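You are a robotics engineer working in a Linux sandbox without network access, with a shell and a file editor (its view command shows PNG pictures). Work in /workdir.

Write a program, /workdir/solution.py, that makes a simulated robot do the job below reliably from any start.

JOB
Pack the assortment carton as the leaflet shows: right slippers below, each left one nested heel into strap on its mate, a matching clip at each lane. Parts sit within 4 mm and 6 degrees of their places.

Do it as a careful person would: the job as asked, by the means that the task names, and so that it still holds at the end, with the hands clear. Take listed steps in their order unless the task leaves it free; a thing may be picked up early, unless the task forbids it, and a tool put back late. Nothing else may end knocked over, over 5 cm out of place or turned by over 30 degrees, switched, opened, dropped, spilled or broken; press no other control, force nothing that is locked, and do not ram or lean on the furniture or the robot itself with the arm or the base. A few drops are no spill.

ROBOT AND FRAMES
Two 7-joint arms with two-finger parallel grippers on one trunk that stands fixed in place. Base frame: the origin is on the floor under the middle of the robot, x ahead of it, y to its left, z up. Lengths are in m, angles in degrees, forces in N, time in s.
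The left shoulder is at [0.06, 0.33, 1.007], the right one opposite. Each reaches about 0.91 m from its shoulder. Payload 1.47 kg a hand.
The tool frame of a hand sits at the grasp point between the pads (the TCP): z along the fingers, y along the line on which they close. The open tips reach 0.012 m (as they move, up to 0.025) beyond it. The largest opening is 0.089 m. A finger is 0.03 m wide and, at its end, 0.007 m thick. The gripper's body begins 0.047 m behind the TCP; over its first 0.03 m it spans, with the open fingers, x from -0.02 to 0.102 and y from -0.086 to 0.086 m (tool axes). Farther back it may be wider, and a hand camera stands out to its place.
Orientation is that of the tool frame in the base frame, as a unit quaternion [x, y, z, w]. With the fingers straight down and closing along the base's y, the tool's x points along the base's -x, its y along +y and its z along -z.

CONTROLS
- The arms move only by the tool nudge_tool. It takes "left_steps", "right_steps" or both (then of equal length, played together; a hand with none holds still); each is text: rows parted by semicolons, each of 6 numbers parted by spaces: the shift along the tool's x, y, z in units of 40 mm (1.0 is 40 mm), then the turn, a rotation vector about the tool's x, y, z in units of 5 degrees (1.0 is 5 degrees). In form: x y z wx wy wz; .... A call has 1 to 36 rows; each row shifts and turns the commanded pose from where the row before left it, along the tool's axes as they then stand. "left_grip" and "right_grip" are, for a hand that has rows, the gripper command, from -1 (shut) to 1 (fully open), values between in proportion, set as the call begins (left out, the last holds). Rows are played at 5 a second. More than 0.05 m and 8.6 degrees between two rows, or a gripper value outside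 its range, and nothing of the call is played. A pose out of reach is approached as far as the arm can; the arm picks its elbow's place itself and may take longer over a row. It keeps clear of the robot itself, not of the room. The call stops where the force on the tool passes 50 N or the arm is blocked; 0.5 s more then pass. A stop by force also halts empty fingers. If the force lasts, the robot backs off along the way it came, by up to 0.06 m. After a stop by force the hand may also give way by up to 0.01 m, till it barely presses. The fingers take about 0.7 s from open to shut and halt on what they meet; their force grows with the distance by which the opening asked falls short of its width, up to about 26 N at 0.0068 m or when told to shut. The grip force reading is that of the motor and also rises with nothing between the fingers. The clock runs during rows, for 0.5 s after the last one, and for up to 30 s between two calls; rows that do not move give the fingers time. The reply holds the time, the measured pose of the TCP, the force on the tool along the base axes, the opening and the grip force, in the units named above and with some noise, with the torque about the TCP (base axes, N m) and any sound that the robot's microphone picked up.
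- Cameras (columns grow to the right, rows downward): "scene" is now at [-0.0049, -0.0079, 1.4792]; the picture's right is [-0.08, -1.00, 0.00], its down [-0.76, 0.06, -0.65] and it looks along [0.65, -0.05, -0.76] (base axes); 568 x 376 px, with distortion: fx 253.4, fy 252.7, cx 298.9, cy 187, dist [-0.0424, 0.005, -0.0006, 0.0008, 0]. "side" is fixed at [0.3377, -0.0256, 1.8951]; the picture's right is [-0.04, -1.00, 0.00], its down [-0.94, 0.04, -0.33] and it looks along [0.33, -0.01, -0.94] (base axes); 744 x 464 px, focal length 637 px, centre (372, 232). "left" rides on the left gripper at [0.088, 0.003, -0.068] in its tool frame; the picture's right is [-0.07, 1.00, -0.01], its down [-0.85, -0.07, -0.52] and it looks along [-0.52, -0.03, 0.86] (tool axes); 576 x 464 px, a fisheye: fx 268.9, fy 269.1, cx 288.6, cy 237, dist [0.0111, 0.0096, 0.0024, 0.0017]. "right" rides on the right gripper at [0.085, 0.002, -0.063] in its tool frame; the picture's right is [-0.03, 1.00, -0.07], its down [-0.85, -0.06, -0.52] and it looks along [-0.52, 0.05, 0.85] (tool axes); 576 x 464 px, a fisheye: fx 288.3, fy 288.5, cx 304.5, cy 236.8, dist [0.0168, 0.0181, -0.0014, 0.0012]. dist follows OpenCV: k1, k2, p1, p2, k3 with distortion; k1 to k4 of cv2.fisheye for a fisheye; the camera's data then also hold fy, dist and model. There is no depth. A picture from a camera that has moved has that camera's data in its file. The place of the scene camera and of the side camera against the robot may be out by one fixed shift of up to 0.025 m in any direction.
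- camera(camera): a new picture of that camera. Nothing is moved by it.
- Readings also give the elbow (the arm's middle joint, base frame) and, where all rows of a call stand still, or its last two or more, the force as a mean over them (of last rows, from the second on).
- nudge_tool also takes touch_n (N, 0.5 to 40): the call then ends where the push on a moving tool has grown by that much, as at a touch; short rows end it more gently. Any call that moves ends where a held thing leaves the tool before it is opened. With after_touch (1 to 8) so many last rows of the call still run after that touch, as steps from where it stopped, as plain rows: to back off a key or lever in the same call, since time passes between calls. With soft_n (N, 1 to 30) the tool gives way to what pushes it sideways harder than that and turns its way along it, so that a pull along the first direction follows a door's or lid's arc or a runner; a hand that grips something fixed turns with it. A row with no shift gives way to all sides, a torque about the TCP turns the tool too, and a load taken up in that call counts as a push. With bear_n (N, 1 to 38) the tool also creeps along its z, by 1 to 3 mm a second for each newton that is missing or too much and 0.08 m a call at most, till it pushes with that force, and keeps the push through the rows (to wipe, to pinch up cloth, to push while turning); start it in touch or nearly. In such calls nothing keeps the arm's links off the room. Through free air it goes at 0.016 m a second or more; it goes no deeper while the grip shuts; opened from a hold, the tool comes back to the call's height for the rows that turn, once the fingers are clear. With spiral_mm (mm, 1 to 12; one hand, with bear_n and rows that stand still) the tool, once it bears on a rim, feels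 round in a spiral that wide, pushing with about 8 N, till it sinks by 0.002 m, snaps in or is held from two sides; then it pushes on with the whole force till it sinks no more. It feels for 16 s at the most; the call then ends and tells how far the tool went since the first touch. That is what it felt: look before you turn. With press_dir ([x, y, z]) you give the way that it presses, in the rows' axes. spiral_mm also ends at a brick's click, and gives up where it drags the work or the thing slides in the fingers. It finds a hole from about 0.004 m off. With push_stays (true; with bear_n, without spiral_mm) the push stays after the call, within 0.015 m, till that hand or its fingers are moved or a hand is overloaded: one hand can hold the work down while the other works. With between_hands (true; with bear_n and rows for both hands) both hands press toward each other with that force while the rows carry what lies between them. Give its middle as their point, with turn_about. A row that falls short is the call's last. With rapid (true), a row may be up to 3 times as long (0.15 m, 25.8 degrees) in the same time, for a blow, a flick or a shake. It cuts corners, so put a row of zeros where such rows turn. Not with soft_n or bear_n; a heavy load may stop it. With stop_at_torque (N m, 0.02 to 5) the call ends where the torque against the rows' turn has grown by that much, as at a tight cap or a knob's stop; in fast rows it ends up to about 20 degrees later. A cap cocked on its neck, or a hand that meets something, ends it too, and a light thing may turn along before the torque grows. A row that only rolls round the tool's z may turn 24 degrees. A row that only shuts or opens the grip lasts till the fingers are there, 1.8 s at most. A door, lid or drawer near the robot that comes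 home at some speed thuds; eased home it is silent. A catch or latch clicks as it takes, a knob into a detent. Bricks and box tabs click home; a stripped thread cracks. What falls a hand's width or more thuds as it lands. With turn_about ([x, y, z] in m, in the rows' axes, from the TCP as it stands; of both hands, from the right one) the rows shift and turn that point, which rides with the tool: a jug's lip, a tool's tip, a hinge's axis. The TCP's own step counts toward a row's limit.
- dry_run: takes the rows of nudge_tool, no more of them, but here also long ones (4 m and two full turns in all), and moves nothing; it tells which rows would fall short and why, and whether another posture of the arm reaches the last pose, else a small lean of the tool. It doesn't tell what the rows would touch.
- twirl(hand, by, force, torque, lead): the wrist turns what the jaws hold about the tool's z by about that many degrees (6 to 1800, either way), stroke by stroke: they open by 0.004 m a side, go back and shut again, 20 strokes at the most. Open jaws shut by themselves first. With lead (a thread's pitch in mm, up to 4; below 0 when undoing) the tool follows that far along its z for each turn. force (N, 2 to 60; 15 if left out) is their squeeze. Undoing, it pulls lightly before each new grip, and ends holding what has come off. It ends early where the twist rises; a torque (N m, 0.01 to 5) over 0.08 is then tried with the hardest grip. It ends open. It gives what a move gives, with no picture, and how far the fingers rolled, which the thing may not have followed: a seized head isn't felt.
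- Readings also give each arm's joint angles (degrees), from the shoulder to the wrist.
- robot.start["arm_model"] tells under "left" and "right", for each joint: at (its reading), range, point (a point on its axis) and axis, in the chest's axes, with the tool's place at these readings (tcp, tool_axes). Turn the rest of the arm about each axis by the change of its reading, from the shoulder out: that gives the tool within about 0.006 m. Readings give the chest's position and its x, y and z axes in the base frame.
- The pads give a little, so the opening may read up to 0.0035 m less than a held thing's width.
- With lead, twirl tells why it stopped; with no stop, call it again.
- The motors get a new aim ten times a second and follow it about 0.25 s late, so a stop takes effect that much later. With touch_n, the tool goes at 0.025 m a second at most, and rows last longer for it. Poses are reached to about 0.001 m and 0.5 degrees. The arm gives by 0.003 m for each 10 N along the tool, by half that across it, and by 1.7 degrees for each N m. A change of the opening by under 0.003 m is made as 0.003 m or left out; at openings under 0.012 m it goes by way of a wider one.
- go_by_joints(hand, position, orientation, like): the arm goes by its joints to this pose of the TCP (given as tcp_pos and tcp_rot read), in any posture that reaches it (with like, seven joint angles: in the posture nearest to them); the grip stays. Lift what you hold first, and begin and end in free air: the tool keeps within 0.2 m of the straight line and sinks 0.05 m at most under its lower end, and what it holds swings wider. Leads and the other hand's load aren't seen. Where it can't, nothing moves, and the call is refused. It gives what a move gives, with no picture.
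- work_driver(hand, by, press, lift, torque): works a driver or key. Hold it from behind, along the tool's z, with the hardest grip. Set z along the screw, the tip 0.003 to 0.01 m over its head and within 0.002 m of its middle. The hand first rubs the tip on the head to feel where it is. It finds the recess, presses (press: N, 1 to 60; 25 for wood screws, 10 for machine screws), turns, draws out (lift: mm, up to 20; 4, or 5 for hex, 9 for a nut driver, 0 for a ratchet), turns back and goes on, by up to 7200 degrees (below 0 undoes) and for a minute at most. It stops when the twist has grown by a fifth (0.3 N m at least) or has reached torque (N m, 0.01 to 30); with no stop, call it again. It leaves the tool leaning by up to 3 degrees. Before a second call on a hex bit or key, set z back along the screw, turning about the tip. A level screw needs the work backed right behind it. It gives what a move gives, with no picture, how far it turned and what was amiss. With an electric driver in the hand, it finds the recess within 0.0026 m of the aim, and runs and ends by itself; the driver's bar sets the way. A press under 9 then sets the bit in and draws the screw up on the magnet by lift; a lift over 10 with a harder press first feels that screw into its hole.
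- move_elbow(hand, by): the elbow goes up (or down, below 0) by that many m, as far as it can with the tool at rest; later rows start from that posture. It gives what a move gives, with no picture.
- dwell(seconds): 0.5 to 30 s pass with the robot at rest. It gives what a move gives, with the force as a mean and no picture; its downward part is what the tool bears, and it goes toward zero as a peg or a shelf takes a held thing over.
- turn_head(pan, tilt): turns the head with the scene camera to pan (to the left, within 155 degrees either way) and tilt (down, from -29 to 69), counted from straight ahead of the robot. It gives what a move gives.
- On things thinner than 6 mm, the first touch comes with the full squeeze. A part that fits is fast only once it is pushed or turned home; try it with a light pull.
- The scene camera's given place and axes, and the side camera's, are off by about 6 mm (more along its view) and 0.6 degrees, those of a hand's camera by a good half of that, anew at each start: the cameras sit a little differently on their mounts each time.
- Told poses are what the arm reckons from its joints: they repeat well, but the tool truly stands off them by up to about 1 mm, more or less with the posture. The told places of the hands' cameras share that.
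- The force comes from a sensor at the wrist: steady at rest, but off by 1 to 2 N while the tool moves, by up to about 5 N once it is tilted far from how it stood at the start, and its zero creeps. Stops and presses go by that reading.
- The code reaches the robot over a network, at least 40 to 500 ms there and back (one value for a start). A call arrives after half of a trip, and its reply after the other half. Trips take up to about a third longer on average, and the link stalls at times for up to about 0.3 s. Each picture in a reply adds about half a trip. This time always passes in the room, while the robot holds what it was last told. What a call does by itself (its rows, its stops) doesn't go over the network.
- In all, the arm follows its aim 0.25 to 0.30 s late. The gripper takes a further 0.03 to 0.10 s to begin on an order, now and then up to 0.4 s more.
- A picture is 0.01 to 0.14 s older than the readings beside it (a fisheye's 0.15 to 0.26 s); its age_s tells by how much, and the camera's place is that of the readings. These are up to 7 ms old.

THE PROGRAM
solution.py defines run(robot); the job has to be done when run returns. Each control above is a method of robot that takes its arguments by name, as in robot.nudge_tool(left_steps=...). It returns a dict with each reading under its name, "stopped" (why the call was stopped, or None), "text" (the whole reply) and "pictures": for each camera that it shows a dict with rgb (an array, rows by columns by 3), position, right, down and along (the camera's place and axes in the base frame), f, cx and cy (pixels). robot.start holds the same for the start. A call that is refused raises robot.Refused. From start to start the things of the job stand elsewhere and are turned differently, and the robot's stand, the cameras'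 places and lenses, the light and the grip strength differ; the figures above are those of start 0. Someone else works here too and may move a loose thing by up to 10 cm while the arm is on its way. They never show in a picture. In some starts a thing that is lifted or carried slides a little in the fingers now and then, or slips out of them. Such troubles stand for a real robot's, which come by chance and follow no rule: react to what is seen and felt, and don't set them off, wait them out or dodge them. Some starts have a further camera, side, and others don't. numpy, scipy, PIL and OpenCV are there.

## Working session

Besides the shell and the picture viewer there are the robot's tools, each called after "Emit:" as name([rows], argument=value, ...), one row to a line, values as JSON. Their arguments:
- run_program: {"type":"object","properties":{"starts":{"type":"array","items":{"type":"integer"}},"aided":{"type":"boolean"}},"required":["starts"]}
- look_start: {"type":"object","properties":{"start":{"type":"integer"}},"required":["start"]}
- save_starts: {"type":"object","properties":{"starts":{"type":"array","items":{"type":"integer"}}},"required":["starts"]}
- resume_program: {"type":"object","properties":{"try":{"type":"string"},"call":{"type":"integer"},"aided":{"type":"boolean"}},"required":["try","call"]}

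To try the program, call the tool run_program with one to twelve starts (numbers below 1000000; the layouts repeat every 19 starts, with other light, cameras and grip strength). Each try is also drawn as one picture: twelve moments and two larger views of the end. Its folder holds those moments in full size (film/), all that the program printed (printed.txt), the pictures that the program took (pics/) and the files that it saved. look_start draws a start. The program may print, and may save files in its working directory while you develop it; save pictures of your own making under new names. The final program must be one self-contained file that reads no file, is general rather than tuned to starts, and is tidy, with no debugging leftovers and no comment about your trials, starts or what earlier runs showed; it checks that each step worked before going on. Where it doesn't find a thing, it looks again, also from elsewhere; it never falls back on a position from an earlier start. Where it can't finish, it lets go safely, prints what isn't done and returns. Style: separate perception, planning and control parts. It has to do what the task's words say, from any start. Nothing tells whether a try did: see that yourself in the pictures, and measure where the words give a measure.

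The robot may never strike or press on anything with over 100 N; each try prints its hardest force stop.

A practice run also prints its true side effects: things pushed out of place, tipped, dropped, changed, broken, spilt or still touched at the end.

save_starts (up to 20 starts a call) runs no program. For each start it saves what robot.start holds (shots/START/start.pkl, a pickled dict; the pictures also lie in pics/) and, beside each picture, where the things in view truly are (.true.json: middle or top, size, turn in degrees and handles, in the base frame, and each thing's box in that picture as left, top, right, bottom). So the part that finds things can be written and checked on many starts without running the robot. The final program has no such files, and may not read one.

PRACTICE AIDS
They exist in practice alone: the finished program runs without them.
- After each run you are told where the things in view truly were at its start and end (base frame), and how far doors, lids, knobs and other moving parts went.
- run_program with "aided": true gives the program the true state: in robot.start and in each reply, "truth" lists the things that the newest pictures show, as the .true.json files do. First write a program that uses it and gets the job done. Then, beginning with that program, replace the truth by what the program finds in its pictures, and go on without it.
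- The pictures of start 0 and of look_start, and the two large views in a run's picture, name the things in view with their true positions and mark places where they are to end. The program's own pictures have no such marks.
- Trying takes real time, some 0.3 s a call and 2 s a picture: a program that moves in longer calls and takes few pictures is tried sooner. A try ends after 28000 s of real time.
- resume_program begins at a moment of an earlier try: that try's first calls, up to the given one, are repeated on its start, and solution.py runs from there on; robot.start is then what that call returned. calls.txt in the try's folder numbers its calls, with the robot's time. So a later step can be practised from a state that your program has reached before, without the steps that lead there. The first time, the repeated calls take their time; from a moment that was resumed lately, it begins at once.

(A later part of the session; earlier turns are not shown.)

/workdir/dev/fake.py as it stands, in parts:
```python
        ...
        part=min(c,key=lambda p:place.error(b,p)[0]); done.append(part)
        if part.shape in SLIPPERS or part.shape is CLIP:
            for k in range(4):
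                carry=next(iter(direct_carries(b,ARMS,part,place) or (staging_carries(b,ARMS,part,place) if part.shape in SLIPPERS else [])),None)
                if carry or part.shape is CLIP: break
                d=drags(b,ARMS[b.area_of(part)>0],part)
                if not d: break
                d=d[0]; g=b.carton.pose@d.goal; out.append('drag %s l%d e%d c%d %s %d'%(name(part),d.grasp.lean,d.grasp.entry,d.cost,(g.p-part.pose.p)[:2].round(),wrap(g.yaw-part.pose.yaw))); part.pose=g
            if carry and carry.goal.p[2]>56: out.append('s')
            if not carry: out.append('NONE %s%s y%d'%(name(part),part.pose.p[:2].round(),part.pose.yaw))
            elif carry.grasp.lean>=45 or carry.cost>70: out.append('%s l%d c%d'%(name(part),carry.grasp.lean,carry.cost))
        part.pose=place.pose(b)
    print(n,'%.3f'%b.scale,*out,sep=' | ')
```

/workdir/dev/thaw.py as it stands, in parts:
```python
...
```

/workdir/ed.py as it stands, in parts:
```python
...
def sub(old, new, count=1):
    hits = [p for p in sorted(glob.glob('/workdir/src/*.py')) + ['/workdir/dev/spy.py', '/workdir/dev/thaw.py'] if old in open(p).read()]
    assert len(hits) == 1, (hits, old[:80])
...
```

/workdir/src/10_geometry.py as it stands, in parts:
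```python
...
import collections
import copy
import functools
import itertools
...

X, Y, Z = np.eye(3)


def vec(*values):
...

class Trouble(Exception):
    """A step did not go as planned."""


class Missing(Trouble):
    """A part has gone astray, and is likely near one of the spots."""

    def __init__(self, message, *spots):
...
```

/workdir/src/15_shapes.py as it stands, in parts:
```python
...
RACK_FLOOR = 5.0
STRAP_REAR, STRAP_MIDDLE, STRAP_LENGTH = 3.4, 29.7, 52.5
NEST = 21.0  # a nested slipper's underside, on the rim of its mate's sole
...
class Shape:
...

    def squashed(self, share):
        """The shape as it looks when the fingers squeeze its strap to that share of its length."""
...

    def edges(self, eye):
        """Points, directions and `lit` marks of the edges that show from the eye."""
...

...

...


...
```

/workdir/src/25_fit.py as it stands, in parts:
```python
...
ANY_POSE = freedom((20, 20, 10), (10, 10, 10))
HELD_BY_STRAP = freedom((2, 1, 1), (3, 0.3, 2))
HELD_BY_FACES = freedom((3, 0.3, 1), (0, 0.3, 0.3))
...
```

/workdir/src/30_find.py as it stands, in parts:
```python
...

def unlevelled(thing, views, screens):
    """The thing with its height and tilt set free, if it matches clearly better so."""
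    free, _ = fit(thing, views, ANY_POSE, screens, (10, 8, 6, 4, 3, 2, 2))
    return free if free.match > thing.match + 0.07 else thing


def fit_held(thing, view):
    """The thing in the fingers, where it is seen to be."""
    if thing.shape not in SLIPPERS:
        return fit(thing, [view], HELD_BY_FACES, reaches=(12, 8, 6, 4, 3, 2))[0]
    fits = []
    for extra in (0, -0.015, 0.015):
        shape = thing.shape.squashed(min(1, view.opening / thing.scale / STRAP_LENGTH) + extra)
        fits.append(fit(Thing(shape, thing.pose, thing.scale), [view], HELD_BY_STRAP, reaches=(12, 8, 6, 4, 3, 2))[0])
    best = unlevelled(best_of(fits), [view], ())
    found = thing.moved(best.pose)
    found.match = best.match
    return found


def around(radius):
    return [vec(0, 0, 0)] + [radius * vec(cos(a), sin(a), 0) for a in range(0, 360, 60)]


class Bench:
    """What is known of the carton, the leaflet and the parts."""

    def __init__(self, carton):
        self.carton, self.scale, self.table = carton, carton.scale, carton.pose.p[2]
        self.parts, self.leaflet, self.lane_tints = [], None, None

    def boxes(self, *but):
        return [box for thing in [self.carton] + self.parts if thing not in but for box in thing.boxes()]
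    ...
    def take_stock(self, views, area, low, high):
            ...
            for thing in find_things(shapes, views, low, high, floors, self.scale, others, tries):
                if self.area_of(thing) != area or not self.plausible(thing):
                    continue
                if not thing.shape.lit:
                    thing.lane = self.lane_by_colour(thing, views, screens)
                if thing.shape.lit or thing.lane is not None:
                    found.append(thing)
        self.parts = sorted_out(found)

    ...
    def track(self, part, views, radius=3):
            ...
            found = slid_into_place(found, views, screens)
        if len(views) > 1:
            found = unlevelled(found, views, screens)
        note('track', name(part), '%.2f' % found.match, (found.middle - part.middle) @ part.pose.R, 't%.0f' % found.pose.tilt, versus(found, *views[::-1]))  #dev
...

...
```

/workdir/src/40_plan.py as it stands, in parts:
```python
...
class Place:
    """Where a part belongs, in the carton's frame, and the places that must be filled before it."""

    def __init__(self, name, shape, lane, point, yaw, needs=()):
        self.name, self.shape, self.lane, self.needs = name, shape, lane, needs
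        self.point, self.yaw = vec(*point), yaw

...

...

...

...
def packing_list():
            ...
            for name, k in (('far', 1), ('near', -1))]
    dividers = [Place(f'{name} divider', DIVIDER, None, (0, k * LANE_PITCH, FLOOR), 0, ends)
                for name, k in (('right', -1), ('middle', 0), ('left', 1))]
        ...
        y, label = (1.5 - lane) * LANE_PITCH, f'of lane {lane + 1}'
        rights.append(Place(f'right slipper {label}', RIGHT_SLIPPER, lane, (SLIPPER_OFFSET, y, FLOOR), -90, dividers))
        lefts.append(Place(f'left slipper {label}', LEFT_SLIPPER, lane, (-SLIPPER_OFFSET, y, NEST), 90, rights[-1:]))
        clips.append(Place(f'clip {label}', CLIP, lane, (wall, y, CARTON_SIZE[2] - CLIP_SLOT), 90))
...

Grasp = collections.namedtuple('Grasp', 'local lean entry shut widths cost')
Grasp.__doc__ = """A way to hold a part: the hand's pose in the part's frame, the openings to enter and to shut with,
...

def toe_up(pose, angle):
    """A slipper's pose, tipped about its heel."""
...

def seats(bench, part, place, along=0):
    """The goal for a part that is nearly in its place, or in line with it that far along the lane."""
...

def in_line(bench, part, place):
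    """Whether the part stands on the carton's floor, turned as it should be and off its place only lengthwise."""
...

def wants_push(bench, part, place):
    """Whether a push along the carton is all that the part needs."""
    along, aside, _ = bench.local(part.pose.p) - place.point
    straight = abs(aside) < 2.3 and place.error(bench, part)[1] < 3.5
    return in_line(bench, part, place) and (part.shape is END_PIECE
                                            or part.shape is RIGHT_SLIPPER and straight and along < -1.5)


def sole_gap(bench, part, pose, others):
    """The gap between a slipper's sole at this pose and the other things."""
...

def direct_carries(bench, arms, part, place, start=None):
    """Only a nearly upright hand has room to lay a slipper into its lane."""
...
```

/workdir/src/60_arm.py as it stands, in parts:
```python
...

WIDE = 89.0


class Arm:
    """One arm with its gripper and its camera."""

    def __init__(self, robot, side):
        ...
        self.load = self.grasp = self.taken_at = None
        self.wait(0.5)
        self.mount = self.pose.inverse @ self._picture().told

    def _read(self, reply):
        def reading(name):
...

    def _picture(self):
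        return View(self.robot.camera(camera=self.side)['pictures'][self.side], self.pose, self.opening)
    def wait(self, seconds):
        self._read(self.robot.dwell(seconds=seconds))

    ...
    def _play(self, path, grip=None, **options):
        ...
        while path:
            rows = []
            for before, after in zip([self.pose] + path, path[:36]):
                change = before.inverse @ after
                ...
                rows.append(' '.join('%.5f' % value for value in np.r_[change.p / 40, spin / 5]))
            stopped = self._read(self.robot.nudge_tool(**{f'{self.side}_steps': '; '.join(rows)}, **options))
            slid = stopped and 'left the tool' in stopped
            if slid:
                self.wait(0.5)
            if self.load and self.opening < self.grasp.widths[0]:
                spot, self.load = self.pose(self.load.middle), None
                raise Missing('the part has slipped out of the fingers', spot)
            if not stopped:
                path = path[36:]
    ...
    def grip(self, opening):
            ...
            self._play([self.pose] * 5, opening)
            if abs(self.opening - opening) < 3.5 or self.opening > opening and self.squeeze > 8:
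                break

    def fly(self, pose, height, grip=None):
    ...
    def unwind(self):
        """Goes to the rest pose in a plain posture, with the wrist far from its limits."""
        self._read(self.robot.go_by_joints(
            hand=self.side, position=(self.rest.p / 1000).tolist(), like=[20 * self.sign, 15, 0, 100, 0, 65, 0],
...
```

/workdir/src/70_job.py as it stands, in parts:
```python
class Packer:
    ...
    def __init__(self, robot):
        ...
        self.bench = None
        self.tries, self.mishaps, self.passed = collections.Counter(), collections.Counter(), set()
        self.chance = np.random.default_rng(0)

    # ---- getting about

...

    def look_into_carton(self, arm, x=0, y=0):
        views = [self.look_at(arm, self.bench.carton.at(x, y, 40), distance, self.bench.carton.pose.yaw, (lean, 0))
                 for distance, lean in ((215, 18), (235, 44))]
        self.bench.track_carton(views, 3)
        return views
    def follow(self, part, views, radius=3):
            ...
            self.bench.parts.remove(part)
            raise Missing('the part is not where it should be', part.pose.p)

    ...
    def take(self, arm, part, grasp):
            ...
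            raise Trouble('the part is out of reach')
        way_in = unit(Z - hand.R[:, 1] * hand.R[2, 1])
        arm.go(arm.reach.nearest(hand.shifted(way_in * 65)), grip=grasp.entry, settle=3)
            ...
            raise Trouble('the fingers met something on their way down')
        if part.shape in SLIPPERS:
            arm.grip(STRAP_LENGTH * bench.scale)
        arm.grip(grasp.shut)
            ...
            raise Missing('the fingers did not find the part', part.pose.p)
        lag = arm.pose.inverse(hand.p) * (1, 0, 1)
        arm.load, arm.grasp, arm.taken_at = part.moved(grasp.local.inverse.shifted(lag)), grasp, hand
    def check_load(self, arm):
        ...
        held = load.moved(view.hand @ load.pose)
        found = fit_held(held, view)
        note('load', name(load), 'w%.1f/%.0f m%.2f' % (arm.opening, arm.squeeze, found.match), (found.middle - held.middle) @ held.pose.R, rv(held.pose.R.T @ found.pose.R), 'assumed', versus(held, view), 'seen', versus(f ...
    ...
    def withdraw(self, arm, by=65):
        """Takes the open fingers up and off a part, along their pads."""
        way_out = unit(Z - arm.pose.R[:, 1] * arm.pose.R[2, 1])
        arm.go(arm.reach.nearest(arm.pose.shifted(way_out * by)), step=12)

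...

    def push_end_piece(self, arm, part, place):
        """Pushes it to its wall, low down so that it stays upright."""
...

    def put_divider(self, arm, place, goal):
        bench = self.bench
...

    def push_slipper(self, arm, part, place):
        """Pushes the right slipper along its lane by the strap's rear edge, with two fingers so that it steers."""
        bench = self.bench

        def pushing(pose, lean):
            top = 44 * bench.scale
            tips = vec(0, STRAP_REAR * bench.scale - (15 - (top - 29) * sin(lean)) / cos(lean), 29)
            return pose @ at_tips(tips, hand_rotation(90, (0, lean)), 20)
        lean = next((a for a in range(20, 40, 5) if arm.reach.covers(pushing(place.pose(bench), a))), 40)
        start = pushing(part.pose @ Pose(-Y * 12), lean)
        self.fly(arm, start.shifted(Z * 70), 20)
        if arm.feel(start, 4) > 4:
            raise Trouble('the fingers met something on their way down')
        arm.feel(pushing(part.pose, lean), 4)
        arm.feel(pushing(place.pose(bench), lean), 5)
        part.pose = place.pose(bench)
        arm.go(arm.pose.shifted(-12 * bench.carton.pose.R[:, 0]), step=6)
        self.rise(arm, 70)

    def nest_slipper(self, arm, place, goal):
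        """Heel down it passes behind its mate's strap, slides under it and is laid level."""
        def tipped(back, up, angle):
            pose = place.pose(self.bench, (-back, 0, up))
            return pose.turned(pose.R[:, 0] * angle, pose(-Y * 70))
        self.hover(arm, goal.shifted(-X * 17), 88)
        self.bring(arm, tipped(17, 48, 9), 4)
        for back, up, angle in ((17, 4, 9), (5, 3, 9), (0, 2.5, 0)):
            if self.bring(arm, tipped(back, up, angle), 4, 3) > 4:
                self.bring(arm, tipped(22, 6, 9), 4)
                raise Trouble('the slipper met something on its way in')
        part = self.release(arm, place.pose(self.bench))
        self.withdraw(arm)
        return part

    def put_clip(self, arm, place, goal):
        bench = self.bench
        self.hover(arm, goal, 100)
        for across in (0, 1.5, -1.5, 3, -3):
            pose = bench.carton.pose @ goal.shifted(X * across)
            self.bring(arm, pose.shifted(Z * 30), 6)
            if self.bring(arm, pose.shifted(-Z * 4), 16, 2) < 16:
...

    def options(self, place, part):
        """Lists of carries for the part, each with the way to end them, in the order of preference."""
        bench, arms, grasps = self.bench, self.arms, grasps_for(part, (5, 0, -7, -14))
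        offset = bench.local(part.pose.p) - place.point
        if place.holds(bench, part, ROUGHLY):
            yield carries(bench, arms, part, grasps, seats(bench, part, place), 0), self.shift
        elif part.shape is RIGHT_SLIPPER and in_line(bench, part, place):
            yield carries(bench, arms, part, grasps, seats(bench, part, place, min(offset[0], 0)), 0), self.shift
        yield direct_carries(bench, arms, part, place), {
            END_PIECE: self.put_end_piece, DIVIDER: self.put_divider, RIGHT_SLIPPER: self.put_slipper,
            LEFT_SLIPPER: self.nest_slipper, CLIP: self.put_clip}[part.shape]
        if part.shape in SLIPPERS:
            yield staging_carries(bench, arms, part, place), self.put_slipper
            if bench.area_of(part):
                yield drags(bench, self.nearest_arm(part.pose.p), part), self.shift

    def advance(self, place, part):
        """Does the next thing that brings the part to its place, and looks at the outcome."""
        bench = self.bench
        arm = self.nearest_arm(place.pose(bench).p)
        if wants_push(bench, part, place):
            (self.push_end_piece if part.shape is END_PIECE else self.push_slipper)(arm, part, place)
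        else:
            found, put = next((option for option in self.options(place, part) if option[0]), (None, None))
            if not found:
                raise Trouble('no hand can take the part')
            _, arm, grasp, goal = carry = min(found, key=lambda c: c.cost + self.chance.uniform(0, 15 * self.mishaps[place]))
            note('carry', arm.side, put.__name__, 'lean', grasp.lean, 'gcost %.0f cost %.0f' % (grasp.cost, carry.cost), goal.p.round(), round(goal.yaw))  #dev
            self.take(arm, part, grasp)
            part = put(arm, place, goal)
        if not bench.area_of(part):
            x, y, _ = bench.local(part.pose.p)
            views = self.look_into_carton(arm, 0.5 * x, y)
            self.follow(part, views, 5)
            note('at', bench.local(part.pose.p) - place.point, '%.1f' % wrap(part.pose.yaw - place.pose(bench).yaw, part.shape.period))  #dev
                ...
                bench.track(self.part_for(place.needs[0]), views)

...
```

```bash
cd /workdir && cat > /tmp/e.py <<'EOF'
import sys; sys.path.insert(0,'/workdir')
from ed import *
between('    def squashed(self, share):', '    def edges(self, eye):', '''    def squashed(self, share, centre, axis):
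        """The shape as it looks when it is squeezed along the axis to that share of its size."""
        def squash(points):
            return points + (share - 1) * np.outer((points - centre) @ axis, axis)
        shape = copy.copy(self)
        shape.solids = [squash(points) for points in self.solids]
        shape.creases = [(squash(points), *rest) for points, *rest in self.creases]
        return shape

''')
sub('STRAP_REAR, STRAP_MIDDLE, STRAP_LENGTH = 3.4, 29.7, 52.5', 'STRAP_REAR, STRAP_MIDDLE, STRAP_FRONT = 3.4, 29.7, 53.5')
sub('HELD_BY_STRAP = freedom((2, 1, 1), (3, 0.3, 2))', 'HELD_BY_STRAP = freedom((1, 1, 1), (3, 0, 1))')
between('def unlevelled(', 'def around(', '''def unlevelled(thing, views, screens):
    """The thing with its height and tilt set free, if they then change and it matches clearly better."""
    free, _ = fit(thing, views, ANY_POSE, screens, (10, 8, 6, 4, 3, 2, 2))
    changed = abs(free.middle - thing.middle)[2] > 3.5 or angle_of(free.pose.R.T @ thing.pose.R) > 4
    return free if changed and free.match > thing.match + 0.07 else thing


def fit_held(thing, view, width):
    """The thing in the fingers, where it is seen to be. A slipper sags there, and is squeezed below its width."""
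    reaches = (12, 8, 6, 4, 3, 2)
    if thing.shape not in SLIPPERS:
        return fit(thing, [view], HELD_BY_FACES, reaches=reaches)[0]
    hand, share = thing.pose.inverse @ view.hand, min(1, view.opening / width)
    shapes = [thing.shape.squashed(share + extra, hand(Z * 8) / thing.scale, hand.R[:, 1]) for extra in (0, -0.02, 0.03)]
    sagged = best_of(fit(Thing(shape, thing.pose, thing.scale), [view], HELD_BY_STRAP, reaches=reaches)[0]
                     for shape in shapes)
    slid = unlevelled(sagged, [view], ())
    found = thing.moved(slid.pose)
    if slid is sagged:
        change = thing.pose.inverse @ sagged.pose
        if abs(change.p[0]) < 3 and abs(change.yaw) < 3:
            found.pose = thing.pose @ Pose(change.p * Z, turn(X * bearing(change.R[1:, 1])))
    found.match = slid.match
    return found


''')
sub('''        if len(views) > 1:
            found = unlevelled(''', '''        if len(views) > 1 and part.shape is not DIVIDER:
            found = unlevelled(''')
sub('''                if self.area_of(thing) != area or not self.plausible(thing):
                    continue
                if not thing.shape.lit:
                    thing.lane = self.lane_by_colour(thing, views, screens)
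                if thing.shape.lit or thing.lane is not None:
                    found.append(thing)''', '''                if self.area_of(thing) != area or not self.plausible(thing):
                    continue
                if not thing.shape.lit:
                    thing.lane = self.lane_by_colour(thing, views, screens)
                beside = abs(self.local(thing.pose.p)[1]) > CARTON_SIZE[1] / 2 + 4
                if thing.lane is not None or thing.shape.lit and beside:
                    found.append(thing)''')
sub('''        self.parts, self.leaflet, self.lane_tints = [], None, None
''', '''        self.parts, self.leaflet, self.lane_tints = [], None, None
        self.blocked = []  # poses to which a hand could not get
''')

between('Grasp = collections.namedtuple(', 'def toe_up(', '''Grasp = collections.namedtuple('Grasp', 'local lean entry width shut cost')
Grasp.__doc__ = """A way to hold a part: the hand's pose in the part's frame, and the openings at which the fingers
enter, touch and hold."""

Span = collections.namedtuple('Span', 'middle floor entry width shut')
STRAP_SPAN = Span(STRAP_MIDDLE, FOOTBED - 1, 62, 52, 40.5)  # from the strap's rear edge to its front edge
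TOE_SPAN = Span(39, 1.5, 86, 76.5, 63)                      # from the strap's rear edge to the toe


def plate_grasps(part):
    """Across the thickness of an end piece, a divider or a clip, leaning along its length."""
    _, width, height = part.shape.size * part.scale
    for heading, lean in itertools.product((0, 180), range(0, 31 if part.shape is END_PIECE else 51, 5)):
        rise = 15 * sin(lean)
        if part.shape is END_PIECE:
            options = [(along, height - depth, lean + abs(along) + 28 - depth)
                       for along in (0, -25, 25) for depth in (28, 23, 18)]
        elif part.shape is DIVIDER:
            options = [(along + 5, height - depth, abs(lean - 20) - along + 25 - depth)
                       for along in (0, -20, -40) for depth in (25, 20)]
        else:
            options = [(rise * 0.6 - back, max(height - depth, 4 + rise), lean + 2 * (15 - depth + back))
                       for depth in (15, 10) for back in (0, 8)]
        for along, level, cost in options:
            local = Pose(yaw=heading) @ at_tips(vec(along, 0, level), hand_rotation(0, (lean, 0)), width)
            yield Grasp(local, lean, max(width + 9, 15), width, 0, cost)


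def lengthwise_grasp(part, span, heading, lean, pitch, skew=0, inset=11):
    """Along a slipper, leaning sideways.

    The strap is soft and slopes: it takes a moderate squeeze, by fingers that are pitched toward the heel.
    """
    middle, floor, entry, width, shut = vec(*span) * part.scale
    slant = -1 if part.shape is RIGHT_SLIPPER else 1
    R = turn(Z * (slant + skew)) @ turn(-X * pitch) @ turn(Z * heading) @ hand_rotation(0, (lean, 0))
    tips = vec(inset * min(1, lean / 25) * cos(heading), middle - 0.15 * pitch,
               floor + 15 * sin(lean) + entry / 2 * abs(sin(pitch)))
    cost = lean + (13 - pitch) ** 2 / 4 + abs(skew) - inset + 11
    return Grasp(at_tips(tips, R, width - 4), lean, min(entry + 0.9 * abs(skew), WIDE), width, shut, cost)


def grasps_for(part, span=STRAP_SPAN, pitches=(13, 10, 7)):
    if part.shape in SLIPPERS:
        return [lengthwise_grasp(part, span, *way) for way in itertools.product((0, 180), range(0, 46, 5), pitches)]
    return list(plate_grasps(part))


@functools.lru_cache
def hand_points(opening):
    """Points all through the hand, its camera and the wrist, in the tool's frame."""
    points, others = [], [Box(Pose(), (32, -25, -110), (104, 25, -46)), Box(Pose(), (-42, -42, -240), (42, 42, -130))]
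    for box in hand_boxes(Pose(), opening) + others:
        axes = [np.linspace(a, b, min(8, int((b - a) / 5) + 2)) for a, b in zip(box.low, box.high)]
        points.append(box.pose(list(itertools.product(*axes))))
    return np.concatenate(points)


def clearance(bench, hand, opening, *but):
    """The gap between the hand and whatever is nearest, leaving out the things named."""
    points = hand(hand_points(round(opening)))
    gaps = [points[:, 2].min() - bench.table, bench.leaflet.distance(points).min()]
    low = points[points[:, 2] < bench.table + 125]
    return min(gaps + [box.distance(low).min(initial=99) for box in bench.boxes(*but) if box.distance(hand.p) < 170])


def hand_cost(bench, arm, hand, opening, part):
    """How awkward it is for the arm to have its hand at this pose."""
    gap = clearance(bench, hand, opening, part) if arm.reach.covers(hand) else -np.inf
    if gap < -3:
        return np.inf
    failures = sum(np.linalg.norm(pose.p - hand.p) < 4 and angle_of(pose.R.T @ hand.R) < 7 for pose in bench.blocked)
    return arm.reach.strain(hand) + 15 * max(0, 3 - gap) + 40 * max(0, -gap) + 40 * failures


Carry = collections.namedtuple('Carry', 'cost arm grasp goal')


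def best_carry(bench, arms, part, grasps, goals, lift=75, start=None, limit=np.inf):
    """The best way for an arm to take the part to one of the goals, or None.

    A goal is a cost and a pose in the carton's frame. The part is taken where it is, or else at `start`.
    """
    best, goals = None, sorted(goals, key=lambda goal: goal[0])
    for arm, grasp in sorted(itertools.product(arms, grasps), key=lambda way: way[1].cost):
        if not goals or grasp.cost + goals[0][0] >= limit:
            break
        taking = grasp.cost + hand_cost(bench, arm, (start or part.pose) @ grasp.local, grasp.entry, part)
        for cost, goal in goals:
            if taking + cost >= limit:
                break
            hand = bench.carton.pose @ goal @ grasp.local
            if arm.reach.covers(hand.shifted(Z * lift), 4):
                total = taking + cost + hand_cost(bench, arm, hand, grasp.entry, part)
                if total < limit:
                    best, limit = Carry(total, arm, grasp, goal), total
    return best


''')
between('def wants_push(', 'def sole_gap(', '')
between('def direct_carries(', None, '''def direct_carry(bench, arms, part, place, start=None):
    """Only a nearly upright hand has room to lay a slipper into its lane."""
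    grasps = [grasp for grasp in grasps_for(part) if grasp.lean <= 15 or part.shape not in SLIPPERS]
    limit = 50 if part.shape in SLIPPERS else np.inf
    return best_carry(bench, arms, part, grasps, landings(place, bench.scale), start=start, limit=limit)


def staging_carry(bench, arms, part, place):
    """Lays a slipper where it can be taken anew for a direct carry."""
    rests = []
    for cost, goal in resting_places(bench, part):
        onward = direct_carry(bench, arms, part, place, bench.carton.pose @ goal)
        if onward:
            rests.append((cost + 2 * onward.cost, goal))
    by_strap = [grasp._replace(cost=1.5 * grasp.cost) for grasp in grasps_for(part)]
    return best_carry(bench, arms, part, grasps_for(part, TOE_SPAN) + by_strap, rests)


def dragging_carry(bench, arm, part):
    """Draws a far slipper over the table, nearer and more crosswise, by what can be reached of its strap."""
    grasps = [lengthwise_grasp(part, STRAP_SPAN, *way)
              for way in itertools.product((0, 180), range(30, 61, 5), (10, 5, 0), range(-30, 31, 10), (8, -4))]
    strap, goals = part.at(0, STRAP_MIDDLE, 0), []
    askew = wrap(arm.reach.azimuth(strap) - part.pose.yaw, 180)
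    for pull, aside, share in itertools.product((20, 40, 60), (0, -20, 20), (0.5, 1)):
        shift = turn(Z * arm.reach.azimuth(strap)) @ vec(-pull, aside, 0)
        pose = part.pose.turned(Z * askew * share, strap).shifted(shift)
        cost = abs(askew) * (1 - share) + abs(aside) / 4 + 60 - pull
        crowding = 6 * max(0, 4 - sole_gap(bench, part, pose, bench.parts + [bench.carton]))
        goals.append((cost + crowding, bench.carton.pose.inverse @ pose))
    return best_carry(bench, [arm], part, grasps, goals, lift=0)
''')
sub('''WIDE = 89.0


class Arm''', '''
class Arm''')
sub('''X, Y, Z = np.eye(3)
''', '''X, Y, Z = np.eye(3)
WIDE = 89.0  # the fingers' largest opening
''')
between('    def _read(self, reply):', '    def _picture(self):', '''    def _call(self, control, **arguments):
        """Works one of the robot's controls and takes its readings. Returns why it stopped short, or None."""
        try:
            reply = control(**arguments)
        except self.robot.Refused as refusal:
            raise Trouble(f'the robot refused a move: {refusal}') from refusal

        def reading(name):
            return np.array(reply[f'{self.side}_{name}'], float)
        self.pose = Pose(1000 * reading('tcp_pos'), Rotation.from_quat(reading('tcp_rot')).as_matrix())
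        self.opening, self.squeeze = 1000 * float(reading('grip_width')), float(reading('grasp_force'))
        self.joints = reading('joint angles')
        self.force = reading('contact_force'); heard(self, reply)  #dev
        return reply['stopped'] or ('it fell short' if 'out of reach' in reply['text'] else None)

''')
sub('self._read(self.robot.dwell(seconds=seconds))', 'self._call(self.robot.dwell, seconds=seconds)')
sub("self._read(self.robot.nudge_tool(**{f'{self.side}_steps': '; '.join(rows)}, **options))", "self._call(self.robot.nudge_tool, **{f'{self.side}_steps': '; '.join(rows)}, **options)")
sub('''            if slid:
                self.wait(0.5)
            if self.load and self.opening < self.grasp.widths[0]:
                spot, self.load = self.pose(self.load.middle), None
                raise Missing('the part has slipped out of the fingers', spot)
''', '''            if slid or self.load and not self.holds(self.grasp):
                self.wait(0.5)
            if self.load and not self.holds(self.grasp):
                spots, self.load = [pose(self.load.middle) for pose in (self.pose, start)], None
                raise Missing('the part has slipped out of the fingers', *spots)
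''')
sub('''            rows = []
            for before, after in zip([self.pose] + path, path[:36]):''', '''            rows, start = [], self.pose
            for before, after in zip([start] + path, path[:36]):''')
sub('self.opening > opening and self.squeeze > 8:\n                break\n', '''self.opening > opening and self.squeeze > 5:
                break

    def holds(self, grasp):
        return 0.4 * grasp.width < self.opening < grasp.width + 3 and self.squeeze > 1.2
''')
between('        self._read(self.robot.go_by_joints(', '        self.wait(0.5)\n        note(', '''        self._call(self.robot.go_by_joints, hand=self.side, position=(self.rest.p / 1000).tolist(),
                   orientation=Rotation.from_matrix(self.rest.R).as_quat().tolist(),
                   like=[20 * self.sign, 15, 0, 100, 0, 65, 0])
''')

# ---- job
between("        self.tries, self.mishaps, self.passed", "    # ---- getting about", '''        self.tries, self.mishaps, self.touch_ups = (collections.Counter() for _ in range(3))

''')
between("        way_in = unit(Z - hand.R[:, 1] * hand.R[2, 1])", "        lag = arm.pose.inverse", '''        arm.go(arm.reach.nearest(hand.shifted(way_out(hand) * 65)), grip=grasp.entry, settle=3)
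        if arm.feel(hand, 4) > 3.5:
            bench.blocked.append(hand)
            raise Trouble('the fingers met something on their way down')
        if grasp.shut:
            arm.grip(grasp.width)
        arm.grip(grasp.shut)
        note('grip', 'w%.1f/%.0f' % (arm.opening, arm.squeeze), arm.joints.round(), 'twist %.0f slack %.0f' % (arm.reach.twist(hand), arm.reach.slack(hand)))  #dev
        bench.parts.remove(part)
        if not arm.holds(grasp):
            arm.grip(grasp.entry)
            raise Missing('the fingers did not find the part', part.pose.p)
''')
sub('''        way_out = unit(Z - arm.pose.R[:, 1] * arm.pose.R[2, 1])
        arm.go(arm.reach.nearest(arm.pose.shifted(way_out * by)), step=12)''', '''        arm.go(arm.reach.nearest(arm.pose.shifted(way_out(arm.pose) * by)), step=12)''')
sub('''class Trouble(Exception):''', '''def way_out(hand):
    """The steepest way up along the faces of the pads."""
    return unit(Z - hand.R[:, 1] * hand.R[2, 1])


class Trouble(Exception):''')
sub('found = fit_held(held, view)', 'found = fit_held(held, view, arm.grasp.width)')
sub('''        if part.shape in SLIPPERS:
            arm.grip(0.9 * STRAP_LENGTH * part.scale)''', '''        if arm.grasp.shut:
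            arm.grip(arm.grasp.width - 3)''')
between('    def push_end_piece(', '    def put_divider(', '''    def pull_end_piece(self, arm, part, place):
        """Pulls it to the near wall between open fingers, low down so that it stays upright."""
        bench, frame = self.bench, self.bench.carton.pose
        floor, half = FLOOR * bench.scale, END_PIECE_SIZE[1] * bench.scale / 2

        def pulling(x):
            return frame @ at_tips(vec(x + half + 15, 0, floor + 3), hand_rotation(0), 70)
        start = pulling(frame.inverse(part.pose.p)[0] + 8)
        self.fly(arm, arm.reach.nearest(start.shifted(Z * 85)), 70)
        if arm.feel(start, 4) < 4:
            arm.feel(pulling(place.point[0] * bench.scale - 3), 5)
            part.pose = place.pose(bench)
        arm.go(arm.pose.shifted(frame.R @ X * 8))
        self.rise(arm, 80)

    def push_end_piece(self, arm, part, place):
        """Pushes it to the far wall, low down: most of the way between open fingers, the rest with shut ones."""
        bench, frame = self.bench, self.bench.carton.pose
        floor, half = FLOOR * bench.scale, END_PIECE_SIZE[1] * bench.scale / 2
        now, end = frame.inverse(part.pose.p)[0], place.point[0] * bench.scale

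        def pushing(x, lean, opening=0):
            """The upper edge of the lower fingertip, or of both shut tips, touches the piece."""
            edge = vec(x - half, 0, floor + 1.5 + (7 if opening else 14) * sin(lean))
            tips = edge + vec(cos(lean), 0, sin(lean)) * (opening / 2 if opening else -7)
            return frame @ at_tips(tips, hand_rotation(-90 * arm.sign, (lean, 0)), opening)
        lean = next((a for a in range(15, 45, 2) if arm.reach.covers(pushing(end + 4, a))), 45)
        cage = 2 * half * cos(lean) + END_PIECE_SIZE[2] * sin(lean) + 7
        if now < end - 50:
            start = pushing(now - 4, 0 if arm.reach.covers(pushing(now, 0, cage).shifted(Z * 75)) else 10, cage)
            self.fly(arm, start.shifted(Z * 75), cage)
            if arm.feel(start, 4) > 3:
                raise Trouble('the fingers met something on their way down')
            arm.feel(pushing(now + 15, lean, cage), 5)
            now = end + 2 * half - (cage + 13) * cos(lean) - 3
            arm.feel(pushing(now, lean, cage), 5)
            part.pose = place.pose(bench, ((now - end) / bench.scale, 0, 0))
            arm.go(arm.pose @ Pose(-Z * 55), step=10)
            arm.grip(0)
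        else:
            self.fly(arm, pushing(now - 6, lean) @ Pose(-Z * 100), 0)
        arm.feel(pushing(now - 6, lean) @ Pose(-Z * 45), 4)
        if arm.feel(pushing(now - 6, lean), 4) < 3:
            arm.feel(pushing(end + 3, lean), 5)
            part.pose = place.pose(bench)
        arm.go(arm.pose @ Pose(-Z * 30), step=10)
        self.rise(arm, 80)

''')
between('    def push_slipper(', '    def put_clip(', '''    def push_slipper(self, arm, part, place):
        """Pushes a right slipper along its lane by an edge of its strap, with two fingers so that it steers."""
        bench = self.bench
        along, aside, _ = bench.local(part.pose.p) - place.point
        way = 1 if along < -abs(aside) else -1
        goal = place.pose(bench, (0 if abs(along) > abs(aside) else -10, 0, 0))

        def pushing(pose, lean):
            if way > 0:
                tips = vec(0, STRAP_REAR * bench.scale - (15 - (44 * bench.scale - 29) * sin(lean)) / cos(lean), 29)
            else:
                tips = vec(0, STRAP_FRONT, 22) * bench.scale + 15 * vec(0, cos(lean), sin(lean)) + Y * 4 * sin(lean)
            return pose @ at_tips(tips, hand_rotation(90, (0, lean)), 20)
        run_up = part.pose @ Pose(Y * (-12 if way > 0 else np.clip(7 - along, -8, 3)))
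        lean = next((a for a in range(20, 40, 2)
                     if all(arm.reach.covers(pushing(pose, a)) for pose in (run_up, goal))), 40)
        start = pushing(run_up, lean)
        self.fly(arm, arm.reach.nearest(start.shifted(Z * 70)), 20)
        if arm.feel(start, 4) > (4 if way > 0 else 10):
            raise Trouble('the fingers met something on their way down')
        arm.feel(pushing(part.pose, lean), 4)
        if along < -30:
            arm.feel(pushing(goal @ Pose(-Y * 12), lean), 5)
        arm.feel(pushing(goal, lean), 5)
        part.pose = goal
        arm.go(arm.pose.shifted(goal.R @ (vec(0, -12, 0) if way > 0 else vec(0, 3, 3))), step=6)
        self.rise(arm, 70)

    def nest_slipper(self, arm, place, goal):
        """Heel down it passes behind its mate's strap, slides under it and is laid level."""
        def tipped(back, up, angle):
            return toe_up(place.pose(self.bench, (-back, 0, up)), angle)
        self.hover(arm, goal.shifted(-X * 15), 88)
        self.bring(arm, tipped(15, 48, 10), 4)
        for step in ((15, 3, 10), (10, 0, 10), (0, 0, 4), (0, 0.5, 0.5)):
            if self.bring(arm, tipped(*step), 4, 3) > 4:
                self.bring(arm, tipped(20, 6, 10), 4)
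                raise Trouble('the slipper met something on its way in')
        part = self.release(arm, place.pose(self.bench))
        self.withdraw(arm)
        return part

''')
between('    def options(self, place, part):', None, '''    def options(self, place, part):
        """Carries for the part, each with the way to end it, in the order of preference."""
        bench, arms = self.bench, self.arms
        if place.holds(bench, part, ROUGHLY) or part.shape is RIGHT_SLIPPER and in_line(bench, part, place):
            grasps = grasps_for(part, pitches=(13, 9, 5, 0))
            yield best_carry(bench, arms, part, grasps, seats(bench, part, place), 0, limit=90), self.shift
        yield direct_carry(bench, arms, part, place), {
            END_PIECE: self.put_end_piece, DIVIDER: self.put_divider, RIGHT_SLIPPER: self.put_slipper,
            LEFT_SLIPPER: self.nest_slipper, CLIP: self.put_clip}[part.shape]
        if part.shape in SLIPPERS:
            yield staging_carry(bench, arms, part, place), self.put_slipper
            if bench.area_of(part):
                yield dragging_carry(bench, self.nearest_arm(part.pose.p), part), self.shift

    def advance(self, place, part):
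        """Does the next thing that brings the part to its place, and looks at the outcome."""
        bench = self.bench
        arm = self.nearest_arm(place.pose(bench).p)
        if wants_push(bench, part, place):
            push_end_piece = self.push_end_piece if place.point[0] > 0 else self.pull_end_piece
            (push_end_piece if part.shape is END_PIECE else self.push_slipper)(arm, part, place)
        else:
            carry, put = next((option for option in self.options(place, part) if option[0]), (None, None))
            if not carry:
                bench.parts.remove(part)
                raise Missing('no hand can take the part', part.pose.p)
            arm = carry.arm
            note('carry', arm.side, put.__name__, 'lean', carry.grasp.lean, 'w%.0f gcost %.0f cost %.0f' % (carry.grasp.width, carry.grasp.cost, carry.cost), carry.goal.p.round(), round(carry.goal.yaw), 't%.0f' % carry.goal.tilt)  #dev
            self.take(arm, part, carry.grasp)
            part = put(arm, place, carry.goal)
        if not bench.area_of(part):
            self.check(arm, place, part)

    def check(self, arm, place, part):
        """Looks at a part in the carton, and at its mate, which it may have moved."""
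        bench = self.bench
        x, y, _ = bench.local(part.pose.p)
        views = self.look_into_carton(arm, 0.5 * x, y, 16 * (part.shape is DIVIDER))
        for mate in bench.parts:
            if {mate.shape, part.shape} == set(SLIPPERS) and mate.lane == part.lane and not bench.area_of(mate):
                bench.track(part, views, 5)
                bench.track(mate, views, 5)
                note('mate', bench.local(mate.pose.p) - place.point * (-1, 1, 1), '%.1f' % wrap(mate.pose.yaw - place.pose(bench).yaw, 180))  #dev
        self.follow(part, views, 5)
        note('at', bench.local(part.pose.p) - place.point, '%.1f' % wrap(part.pose.yaw - place.pose(bench).yaw, part.shape.period))  #dev

    def inspect(self):
        """Looks over everything in the carton. What is not seen where it should be counts as missing."""
        bench = self.bench
        for arm in self.arms:
            views = self.look_into_carton(arm, -30, arm.sign * LANE_PITCH, 12)
            for part in bench.parts[:]:
                if not bench.area_of(part) and arm.sign * bench.local(part.pose.p)[1] > -10 * arm.sign:
                    if not bench.track(part, views):
                        bench.parts.remove(part)

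    def free_hands(self):
        """Gets both hands empty and up."""
        for arm in self.arms:
            for _ in range(3):
                try:
                    if arm.load:
                        self.put_back(arm)
                    elif arm.pose.p[2] < self.cruise - 30:
                        self.withdraw(arm)
                    break
                except Trouble as trouble:
                    note('TROUBLE again', trouble)  #dev
                    continue

    def work_on(self, place):
        for arm in self.arms:
            if abs(arm.joints[2]) > 50:
                self.park(arm)
                arm.unwind()
        part = self.part_for(place)
        if self.astray[place]:
            if self.search(place, self.astray[place].pop(0)):
                self.astray[place].clear()
        elif part:
            self.touch_ups[place] += place.holds(self.bench, part, ROUGHLY)
            self.advance(place, part)
        else:
            self.mishaps[place] += 1
            if not self.search(place, self.bench.carton.pose.p):
                for area in (-1, 1):
                    self.survey(area, self.tries[place])

    def done(self, place):
        """Whether the place is filled. The more often it has been touched up, the less neatness will do."""
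        tolerances = (NEATLY, WELL_ENOUGH, WELL_ENOUGH, AS_ASKED, AS_ASKED, AS_ASKED, ROUGHLY)
        if not place.filled(self.bench, tolerances[min(self.touch_ups[place], len(tolerances) - 1)]):
            return False
        self.touch_ups[place] = max(self.touch_ups[place], 1)
        return True

    def next_place(self):
        """A place of the first unfinished step. One that keeps failing gives way to the others of its step."""
        unfilled = [place for place in self.places if not self.done(place)]
        step = [place for place in unfilled if place.shape is unfilled[0].shape]
        place = min(step, key=lambda place: self.mishaps[place] // 3, default=None)
        if place and (self.tries[place] >= 24 or self.mishaps[place] >= 8):
            raise Trouble(f'the {place.name} could not be brought into its place')
        return place

    def fill_places(self):
        while place := self.next_place():
            note('==', place.name); snapshot(self)  #dev
            self.tries[place] += 1
            try:
                self.work_on(place)
            except Trouble as trouble:
                note('TROUBLE', trouble)  #dev
                self.mishaps[place] += 1
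                self.astray[place] = list(trouble.spots)
                self.free_hands()

    def pack(self):
        for arm in self.arms:
            arm.unwind()
        self.calibrate()
        self.read_leaflet()
        self.survey(-1)
        self.survey(1)
        self.pack_all()

    def pack_all(self):
        for _ in range(3):
            self.fill_places()
            note('== inspect'); snapshot(self)  #dev
            self.inspect()
            if not self.next_place():
                break

    def leave(self):
        """Takes the hands clear of the work and tells what is not done."""
        self.free_hands()
        for arm in self.arms:
            with contextlib.suppress(Trouble):
                self.park(arm)
        undone = [place.name for place in self.places if not (self.bench and place.filled(self.bench, AS_ASKED))]
        print(f'Not in place: {", ".join(undone)}.' if undone else 'The carton is packed.')


def run(robot):
    robot = Spy(robot)  #dev
    packer = Packer(robot)
    try:
        packer.pack()
    except Trouble as trouble:
        print(f'Stopped: {trouble}.')
    packer.leave()
    verdict(packer)  #dev
''')
sub('''(collections.Counter() for _ in range(3))
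''', '''(collections.Counter() for _ in range(3))
        self.astray = collections.defaultdict(list)  # for each place, the spots at which to search for its part
''')
sub('import copy\n', 'import contextlib\nimport copy\n')
between('class Trouble(Exception):', None, '''class Trouble(Exception):
    """A step did not go as planned. If a part has gone astray, it is likely near one of the spots."""

    def __init__(self, message, *spots):
        super().__init__(message)
        self.spots = spots
''')
between('    def look_into_carton(', '        self.bench.track_carton(views, 3)', '''    def look_into_carton(self, arm, x, y, aside):
        views = [self.look_at(arm, self.bench.carton.at(x, y, 40), distance, self.bench.carton.pose.yaw, lean)
                 for distance, lean in ((215, (18, aside * arm.sign)), (235, (44, -aside * arm.sign)))]
''')
between('def seats(', 'def in_line(', '''def seats(bench, part, place):
    """The goal for a part that is nearly in its place. A right slipper is only brought in line with it."""
    yaw = part.shape.period * round(wrap(part.pose.yaw - place.pose(bench).yaw) / part.shape.period)
    along = min(0, (bench.local(part.pose.p) - place.point)[0]) * (part.shape is RIGHT_SLIPPER)
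    return [(0, bench.carton.pose.inverse @ place.pose(bench, (along, 0, 0), yaw))]


''')
sub('def sole_gap(', '''def wants_push(bench, part, place):
    """Whether a push along the carton is what the part needs."""
    along, aside, _ = bench.local(part.pose.p) - place.point
    steerable = abs(aside) < 4 and place.error(bench, part)[1] < 4.5 or along > -25
    return in_line(bench, part, place) and (part.shape is END_PIECE or part.shape is RIGHT_SLIPPER and steerable)


def sole_gap(''')
EOF
python /tmp/e.py && sed -i 's/raise Missing(/raise Trouble(/' src/*.py && grep -n "Missing\|needs" src/*.py; ./build dev; ./ats 022 'R\d' | head -30
```

```text
src/40_plan.py:15:    def __init__(self, name, shape, lane, point, yaw, needs=()):
src/40_plan.py:16:        self.name, self.shape, self.lane, self.needs = name, shape, lane, needs
src/40_plan.py:229:    """Whether a push along the carton is what the part needs."""
1764 solution.py
100 R1pu!pu(-53,1.7,0.7)(1.4,-0.1,1.7); R2pu(-62,2.8,1.3)sh(-61,0.5,1.2)(0.6,-0.7,0.6); R3pu(-93,-7.0,57,89)pu(-51,3.3,-0.2)sh(-51,0.8,-0.2)(0.5,-0.6,0.3); R4pu(-62,1.6,-1.5)(-1.0,0.1,0.2)
101 R1pu(-62,4.2,0.3)sh(-62,1.1,0.4)(-0.7,0.4,0.3); R2pu(-94,-78,57,89)pu(-51,1.7,-2.3)(-0.6,-1.0,0.1); R3shpu!!!!; R4pu(-49,-0.1,-2.1)(0.2,-0.9,-0.4)
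102 R1pu(-92,-68,57,-92)pu(-63,0.7,1.6)(0.2,-0.8,0.3); R2pu(-53,3.9,1.5)sh(-53,1.1,0.1)(0.7,-1.1,0.1); R3pu(-92,5.5,57,-91)pu(-62,2.2,0.1)(-0.0,-1.2,0.3); R4pu(-50,2.8,-2.7)sh(-50,-0.5,0.2)(0.8,-0.9,0.5)
103 
104 
105 R1pu(-64,4.4,0.4)sh(-64,0.9,0.8)(-2.0,-0.6,1.5); R2pu!shpu(-94,-79,57,88)pu(-61,5.3,-1.4)sh(-60,1.2,1.7)(-1.0,0.2,1.4); R3pu!pu(-92,78,57,-92)pu(-54,1.9,5.5)sh(-54,2.1,0.7)(-0.5,-0.7,1.0); R4pu(-51,1.3,-0.2)(1.1,-0.6,0.5)
106 R1pu(-52,1.8,-0.3)(1.9,1.7,2.9)sh(0.2,0.3,0.2); R2pu(-93,-68,57,-91)pu(-61,1.3,1.4)(-0.2,-0.0,2.7); R3shpu!pu(-94,-6.6,57,90)pu(-52,2.1,-1.0)(0.9,-0.9,0.6); R4pu(-52,2.0,-2.6)(0.6,-1.8,-0.3)
107 R1pu!pu!; R2pu(-94,-80,57,87)pu(-60,1.4,-0.4)(4.3,1.6,1.6)sh(4.5,-0.2,2.2)sh(4.1,0.1,3.1)sh(4.4,1.1,2.7)sh(4.2,0.7,3.1)sh(4.4,1.2,2.4)sh(1.9,4.2,3.0); R3pu!pu!; R4pu!
108 R1pu!pu!; R2pu!pu(-62,0.2,-0.1)(-0.3,-0.7,0.4); R3pu(-93,5.4,57,-91)pu(-53,1.4,-0.4)(-2.1,-0.6,0.1); R4shpu(-95,68,57,87)pu(-53,2.1,-2.6)(-1.0,-1.3,-0.3)
109 R1pu(-62,3.9,-0.5)sh(-62,1.6,0.4)(-0.6,-0.9,-0.2); R2pu(-95,-79,57,89)pu(-63,2.2,-0.7)(-1.8,-0.8,-0.3); R3pu(-94,78,57,-88)pu(-62,1.1,1.6)(0.2,-1.2,-0.1); R4pu(-92,78,57,-92)pu(-51,-0.2,-0.2)(0.4,-1.4,0.1)
110 R1pu(-63,2.5,2.1)sh(-64,1.9,0.8)(-0.2,-0.2,0.6); R2pu(-71,1.1,0.7)(0.1,-0.8,0.3); R3pu(-62,1.3,-1.9)(-0.1,-0.8,-0.1); R4pu(-95,69,57,88)pu(-51,2.6,-2.1)sh(-51,0.7,-0.1)(-0.5,-0.9,0.3)
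111 R1pu(-70,1.1,-1.1)(0.1,-0.5,0.3); R2pu!pu(-94,-5.7,57,87)pu(-62,2.8,-0.9)sh(-61,1.5,0.3)(0.4,-1.7,-0.1); R3pu!; R4pu(-52,0.7,-3.0)(0.4,-2.1,-1.0)
```

```bash
cd /workdir && cat > /tmp/e.py <<'EOF'
import sys; sys.path.insert(0,'/workdir')
from ed import *
sub('''    """Where a part belongs, in the carton's frame, and the places that must be filled before it."""

    def __init__(self, name, shape, lane, point, yaw, needs=()):
        self.name, self.shape, self.lane, self.needs = name, shape, lane, needs''', '''    """Where a part belongs, in the carton's frame."""

    def __init__(self, name, shape, lane, point, yaw):
        self.name, self.shape, self.lane = name, shape, lane''')
sub('FLOOR), 0, ends)', 'FLOOR), 0)'); sub('-90, dividers))', '-90))'); sub('90, rights[-1:]))', '90))')
sub('tips = vec(0, STRAP_REAR * bench.scale', 'tips = vec(-0.7, STRAP_REAR * bench.scale')
s=open('dev/fake.py').read(); a=s.index("        if part.shape in SLIPPERS or part.shape is CLIP:"); b=s.index("        part.pose=place.pose(b)")
s=s[:a]+'''        for k in range(4):
            carry=direct_carry(b,ARMS,part,place) or (staging_carry(b,ARMS,part,place) if part.shape in SLIPPERS else None)
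            if carry or part.shape not in SLIPPERS: break
            d=dragging_carry(b,ARMS[b.area_of(part)>0],part)
            if not d: break
            g=b.carton.pose@d.goal; out.append('drag l%d c%d'%(d.grasp.lean,d.cost)); part.pose=g
        if not carry: out.append('NONE %s%s y%d'%(name(part),part.pose.p[:2].round(),part.pose.yaw))
        elif carry.goal.p[2]>56: out.append('%s%d/%d'%('T' if carry.grasp.width>70 else 'S',carry.grasp.lean,carry.cost))
        elif carry.cost>60: out.append('%s l%d c%d'%(name(part),carry.grasp.lean,carry.cost))
'''+s[b:].replace("sep=' | '","sep='|'")
open('dev/fake.py','w').write(s)
EOF
python /tmp/e.py; cd dev; time (python fake.py 0 1 2 3 4 5 6 7 8 > /tmp/f1 2>&1 & python fake.py 9 10 11 12 13 14 15 16 17 18 > /tmp/f2 2>&1; wait); cat /tmp/f1 /tmp/f2
```

```text
0|1.000|T10/53
1|0.983|drag l40 c67|T0/18
2|1.028|piece l0 c145|NONE right-white[ 925. -391.] y-33|T25/29
3|0.983|S45/86
4|0.986|T25/60|T45/72
5|1.003|piece l0 c87|T40/74
6|1.007|T30/50|drag l55 c83|T30/39|T20/23|T5/18
7|1.024|T35/69|T45/64
8|1.024|T40/72|T35/42
9|0.983|T30/72|T25/39
10|0.993|T45/78|T35/50|T10/19
11|0.972|T35/62|drag l55 c83|T30/50|T10/17
12|0.990|T0/15|T30/55|T0/17|T25/32
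13|1.041|T35/45|drag l55 c63|T25/32|T10/23|T5/18
14|1.014|T35/75|S0/23|T30/41
15|1.045|piece l0 c65|T25/34|S45/80
16|1.031|T40/68|T40/55
17|0.990|S45/104|T0/14|S45/77|T15/18
18|1.003|drag l60 c97|T30/43|S45/80
real	0m36.251s
user	0m59.712s
sys	0m0.154s
```

```bash
cd /workdir && cat > /tmp/t.py <<'EOF'
import sys; sys.path.insert(0,'/workdir/dev')
from fake import *
for run in ['022_start103','022_start100','021_start2','022_start110']:
    S=pickle.load(open(f'/workdir/runs/{run}/state.pkl','rb'))['snaps']; b=bench_of(run,min(S)); pl=packing_list()
    print(run,[(name(p),(lambda c:c and round(c.cost))(direct_carry(b,ARMS,p,next(q for q in pl if q.takes(p))))) for p in b.parts if p.shape not in SLIPPERS])
EOF
python /tmp/t.py; ./build dev
```

```text
022_start103 [('divider', 11), ('clip-pink', 10), ('piece', 20), ('clip-white', 1), ('piece', 120), ('clip-green', 8), ('divider', 11), ('divider', 11)]
022_start100 [('divider', 5), ('piece', 28), ('clip-pink', 0), ('clip-white', 10), ('clip-green', 0), ('divider', 5), ('divider', 5), ('piece', 34)]
1764 solution.pyTraceback (most recent call last):
  File "/tmp/t.py", line 4, in <module>
    S=pickle.load(open(f'/workdir/runs/{run}/state.pkl','rb'))['snaps']; b=bench_of(run,min(S)); pl=packing_list()
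                  ~~~~^^^^^^^^^^^^^^^^^^^^^^^^^^^^^^^^^^^^^^^
FileNotFoundError: [Errno 2] No such file or directory: '/workdir/runs/021_start2/state.pkl'
```

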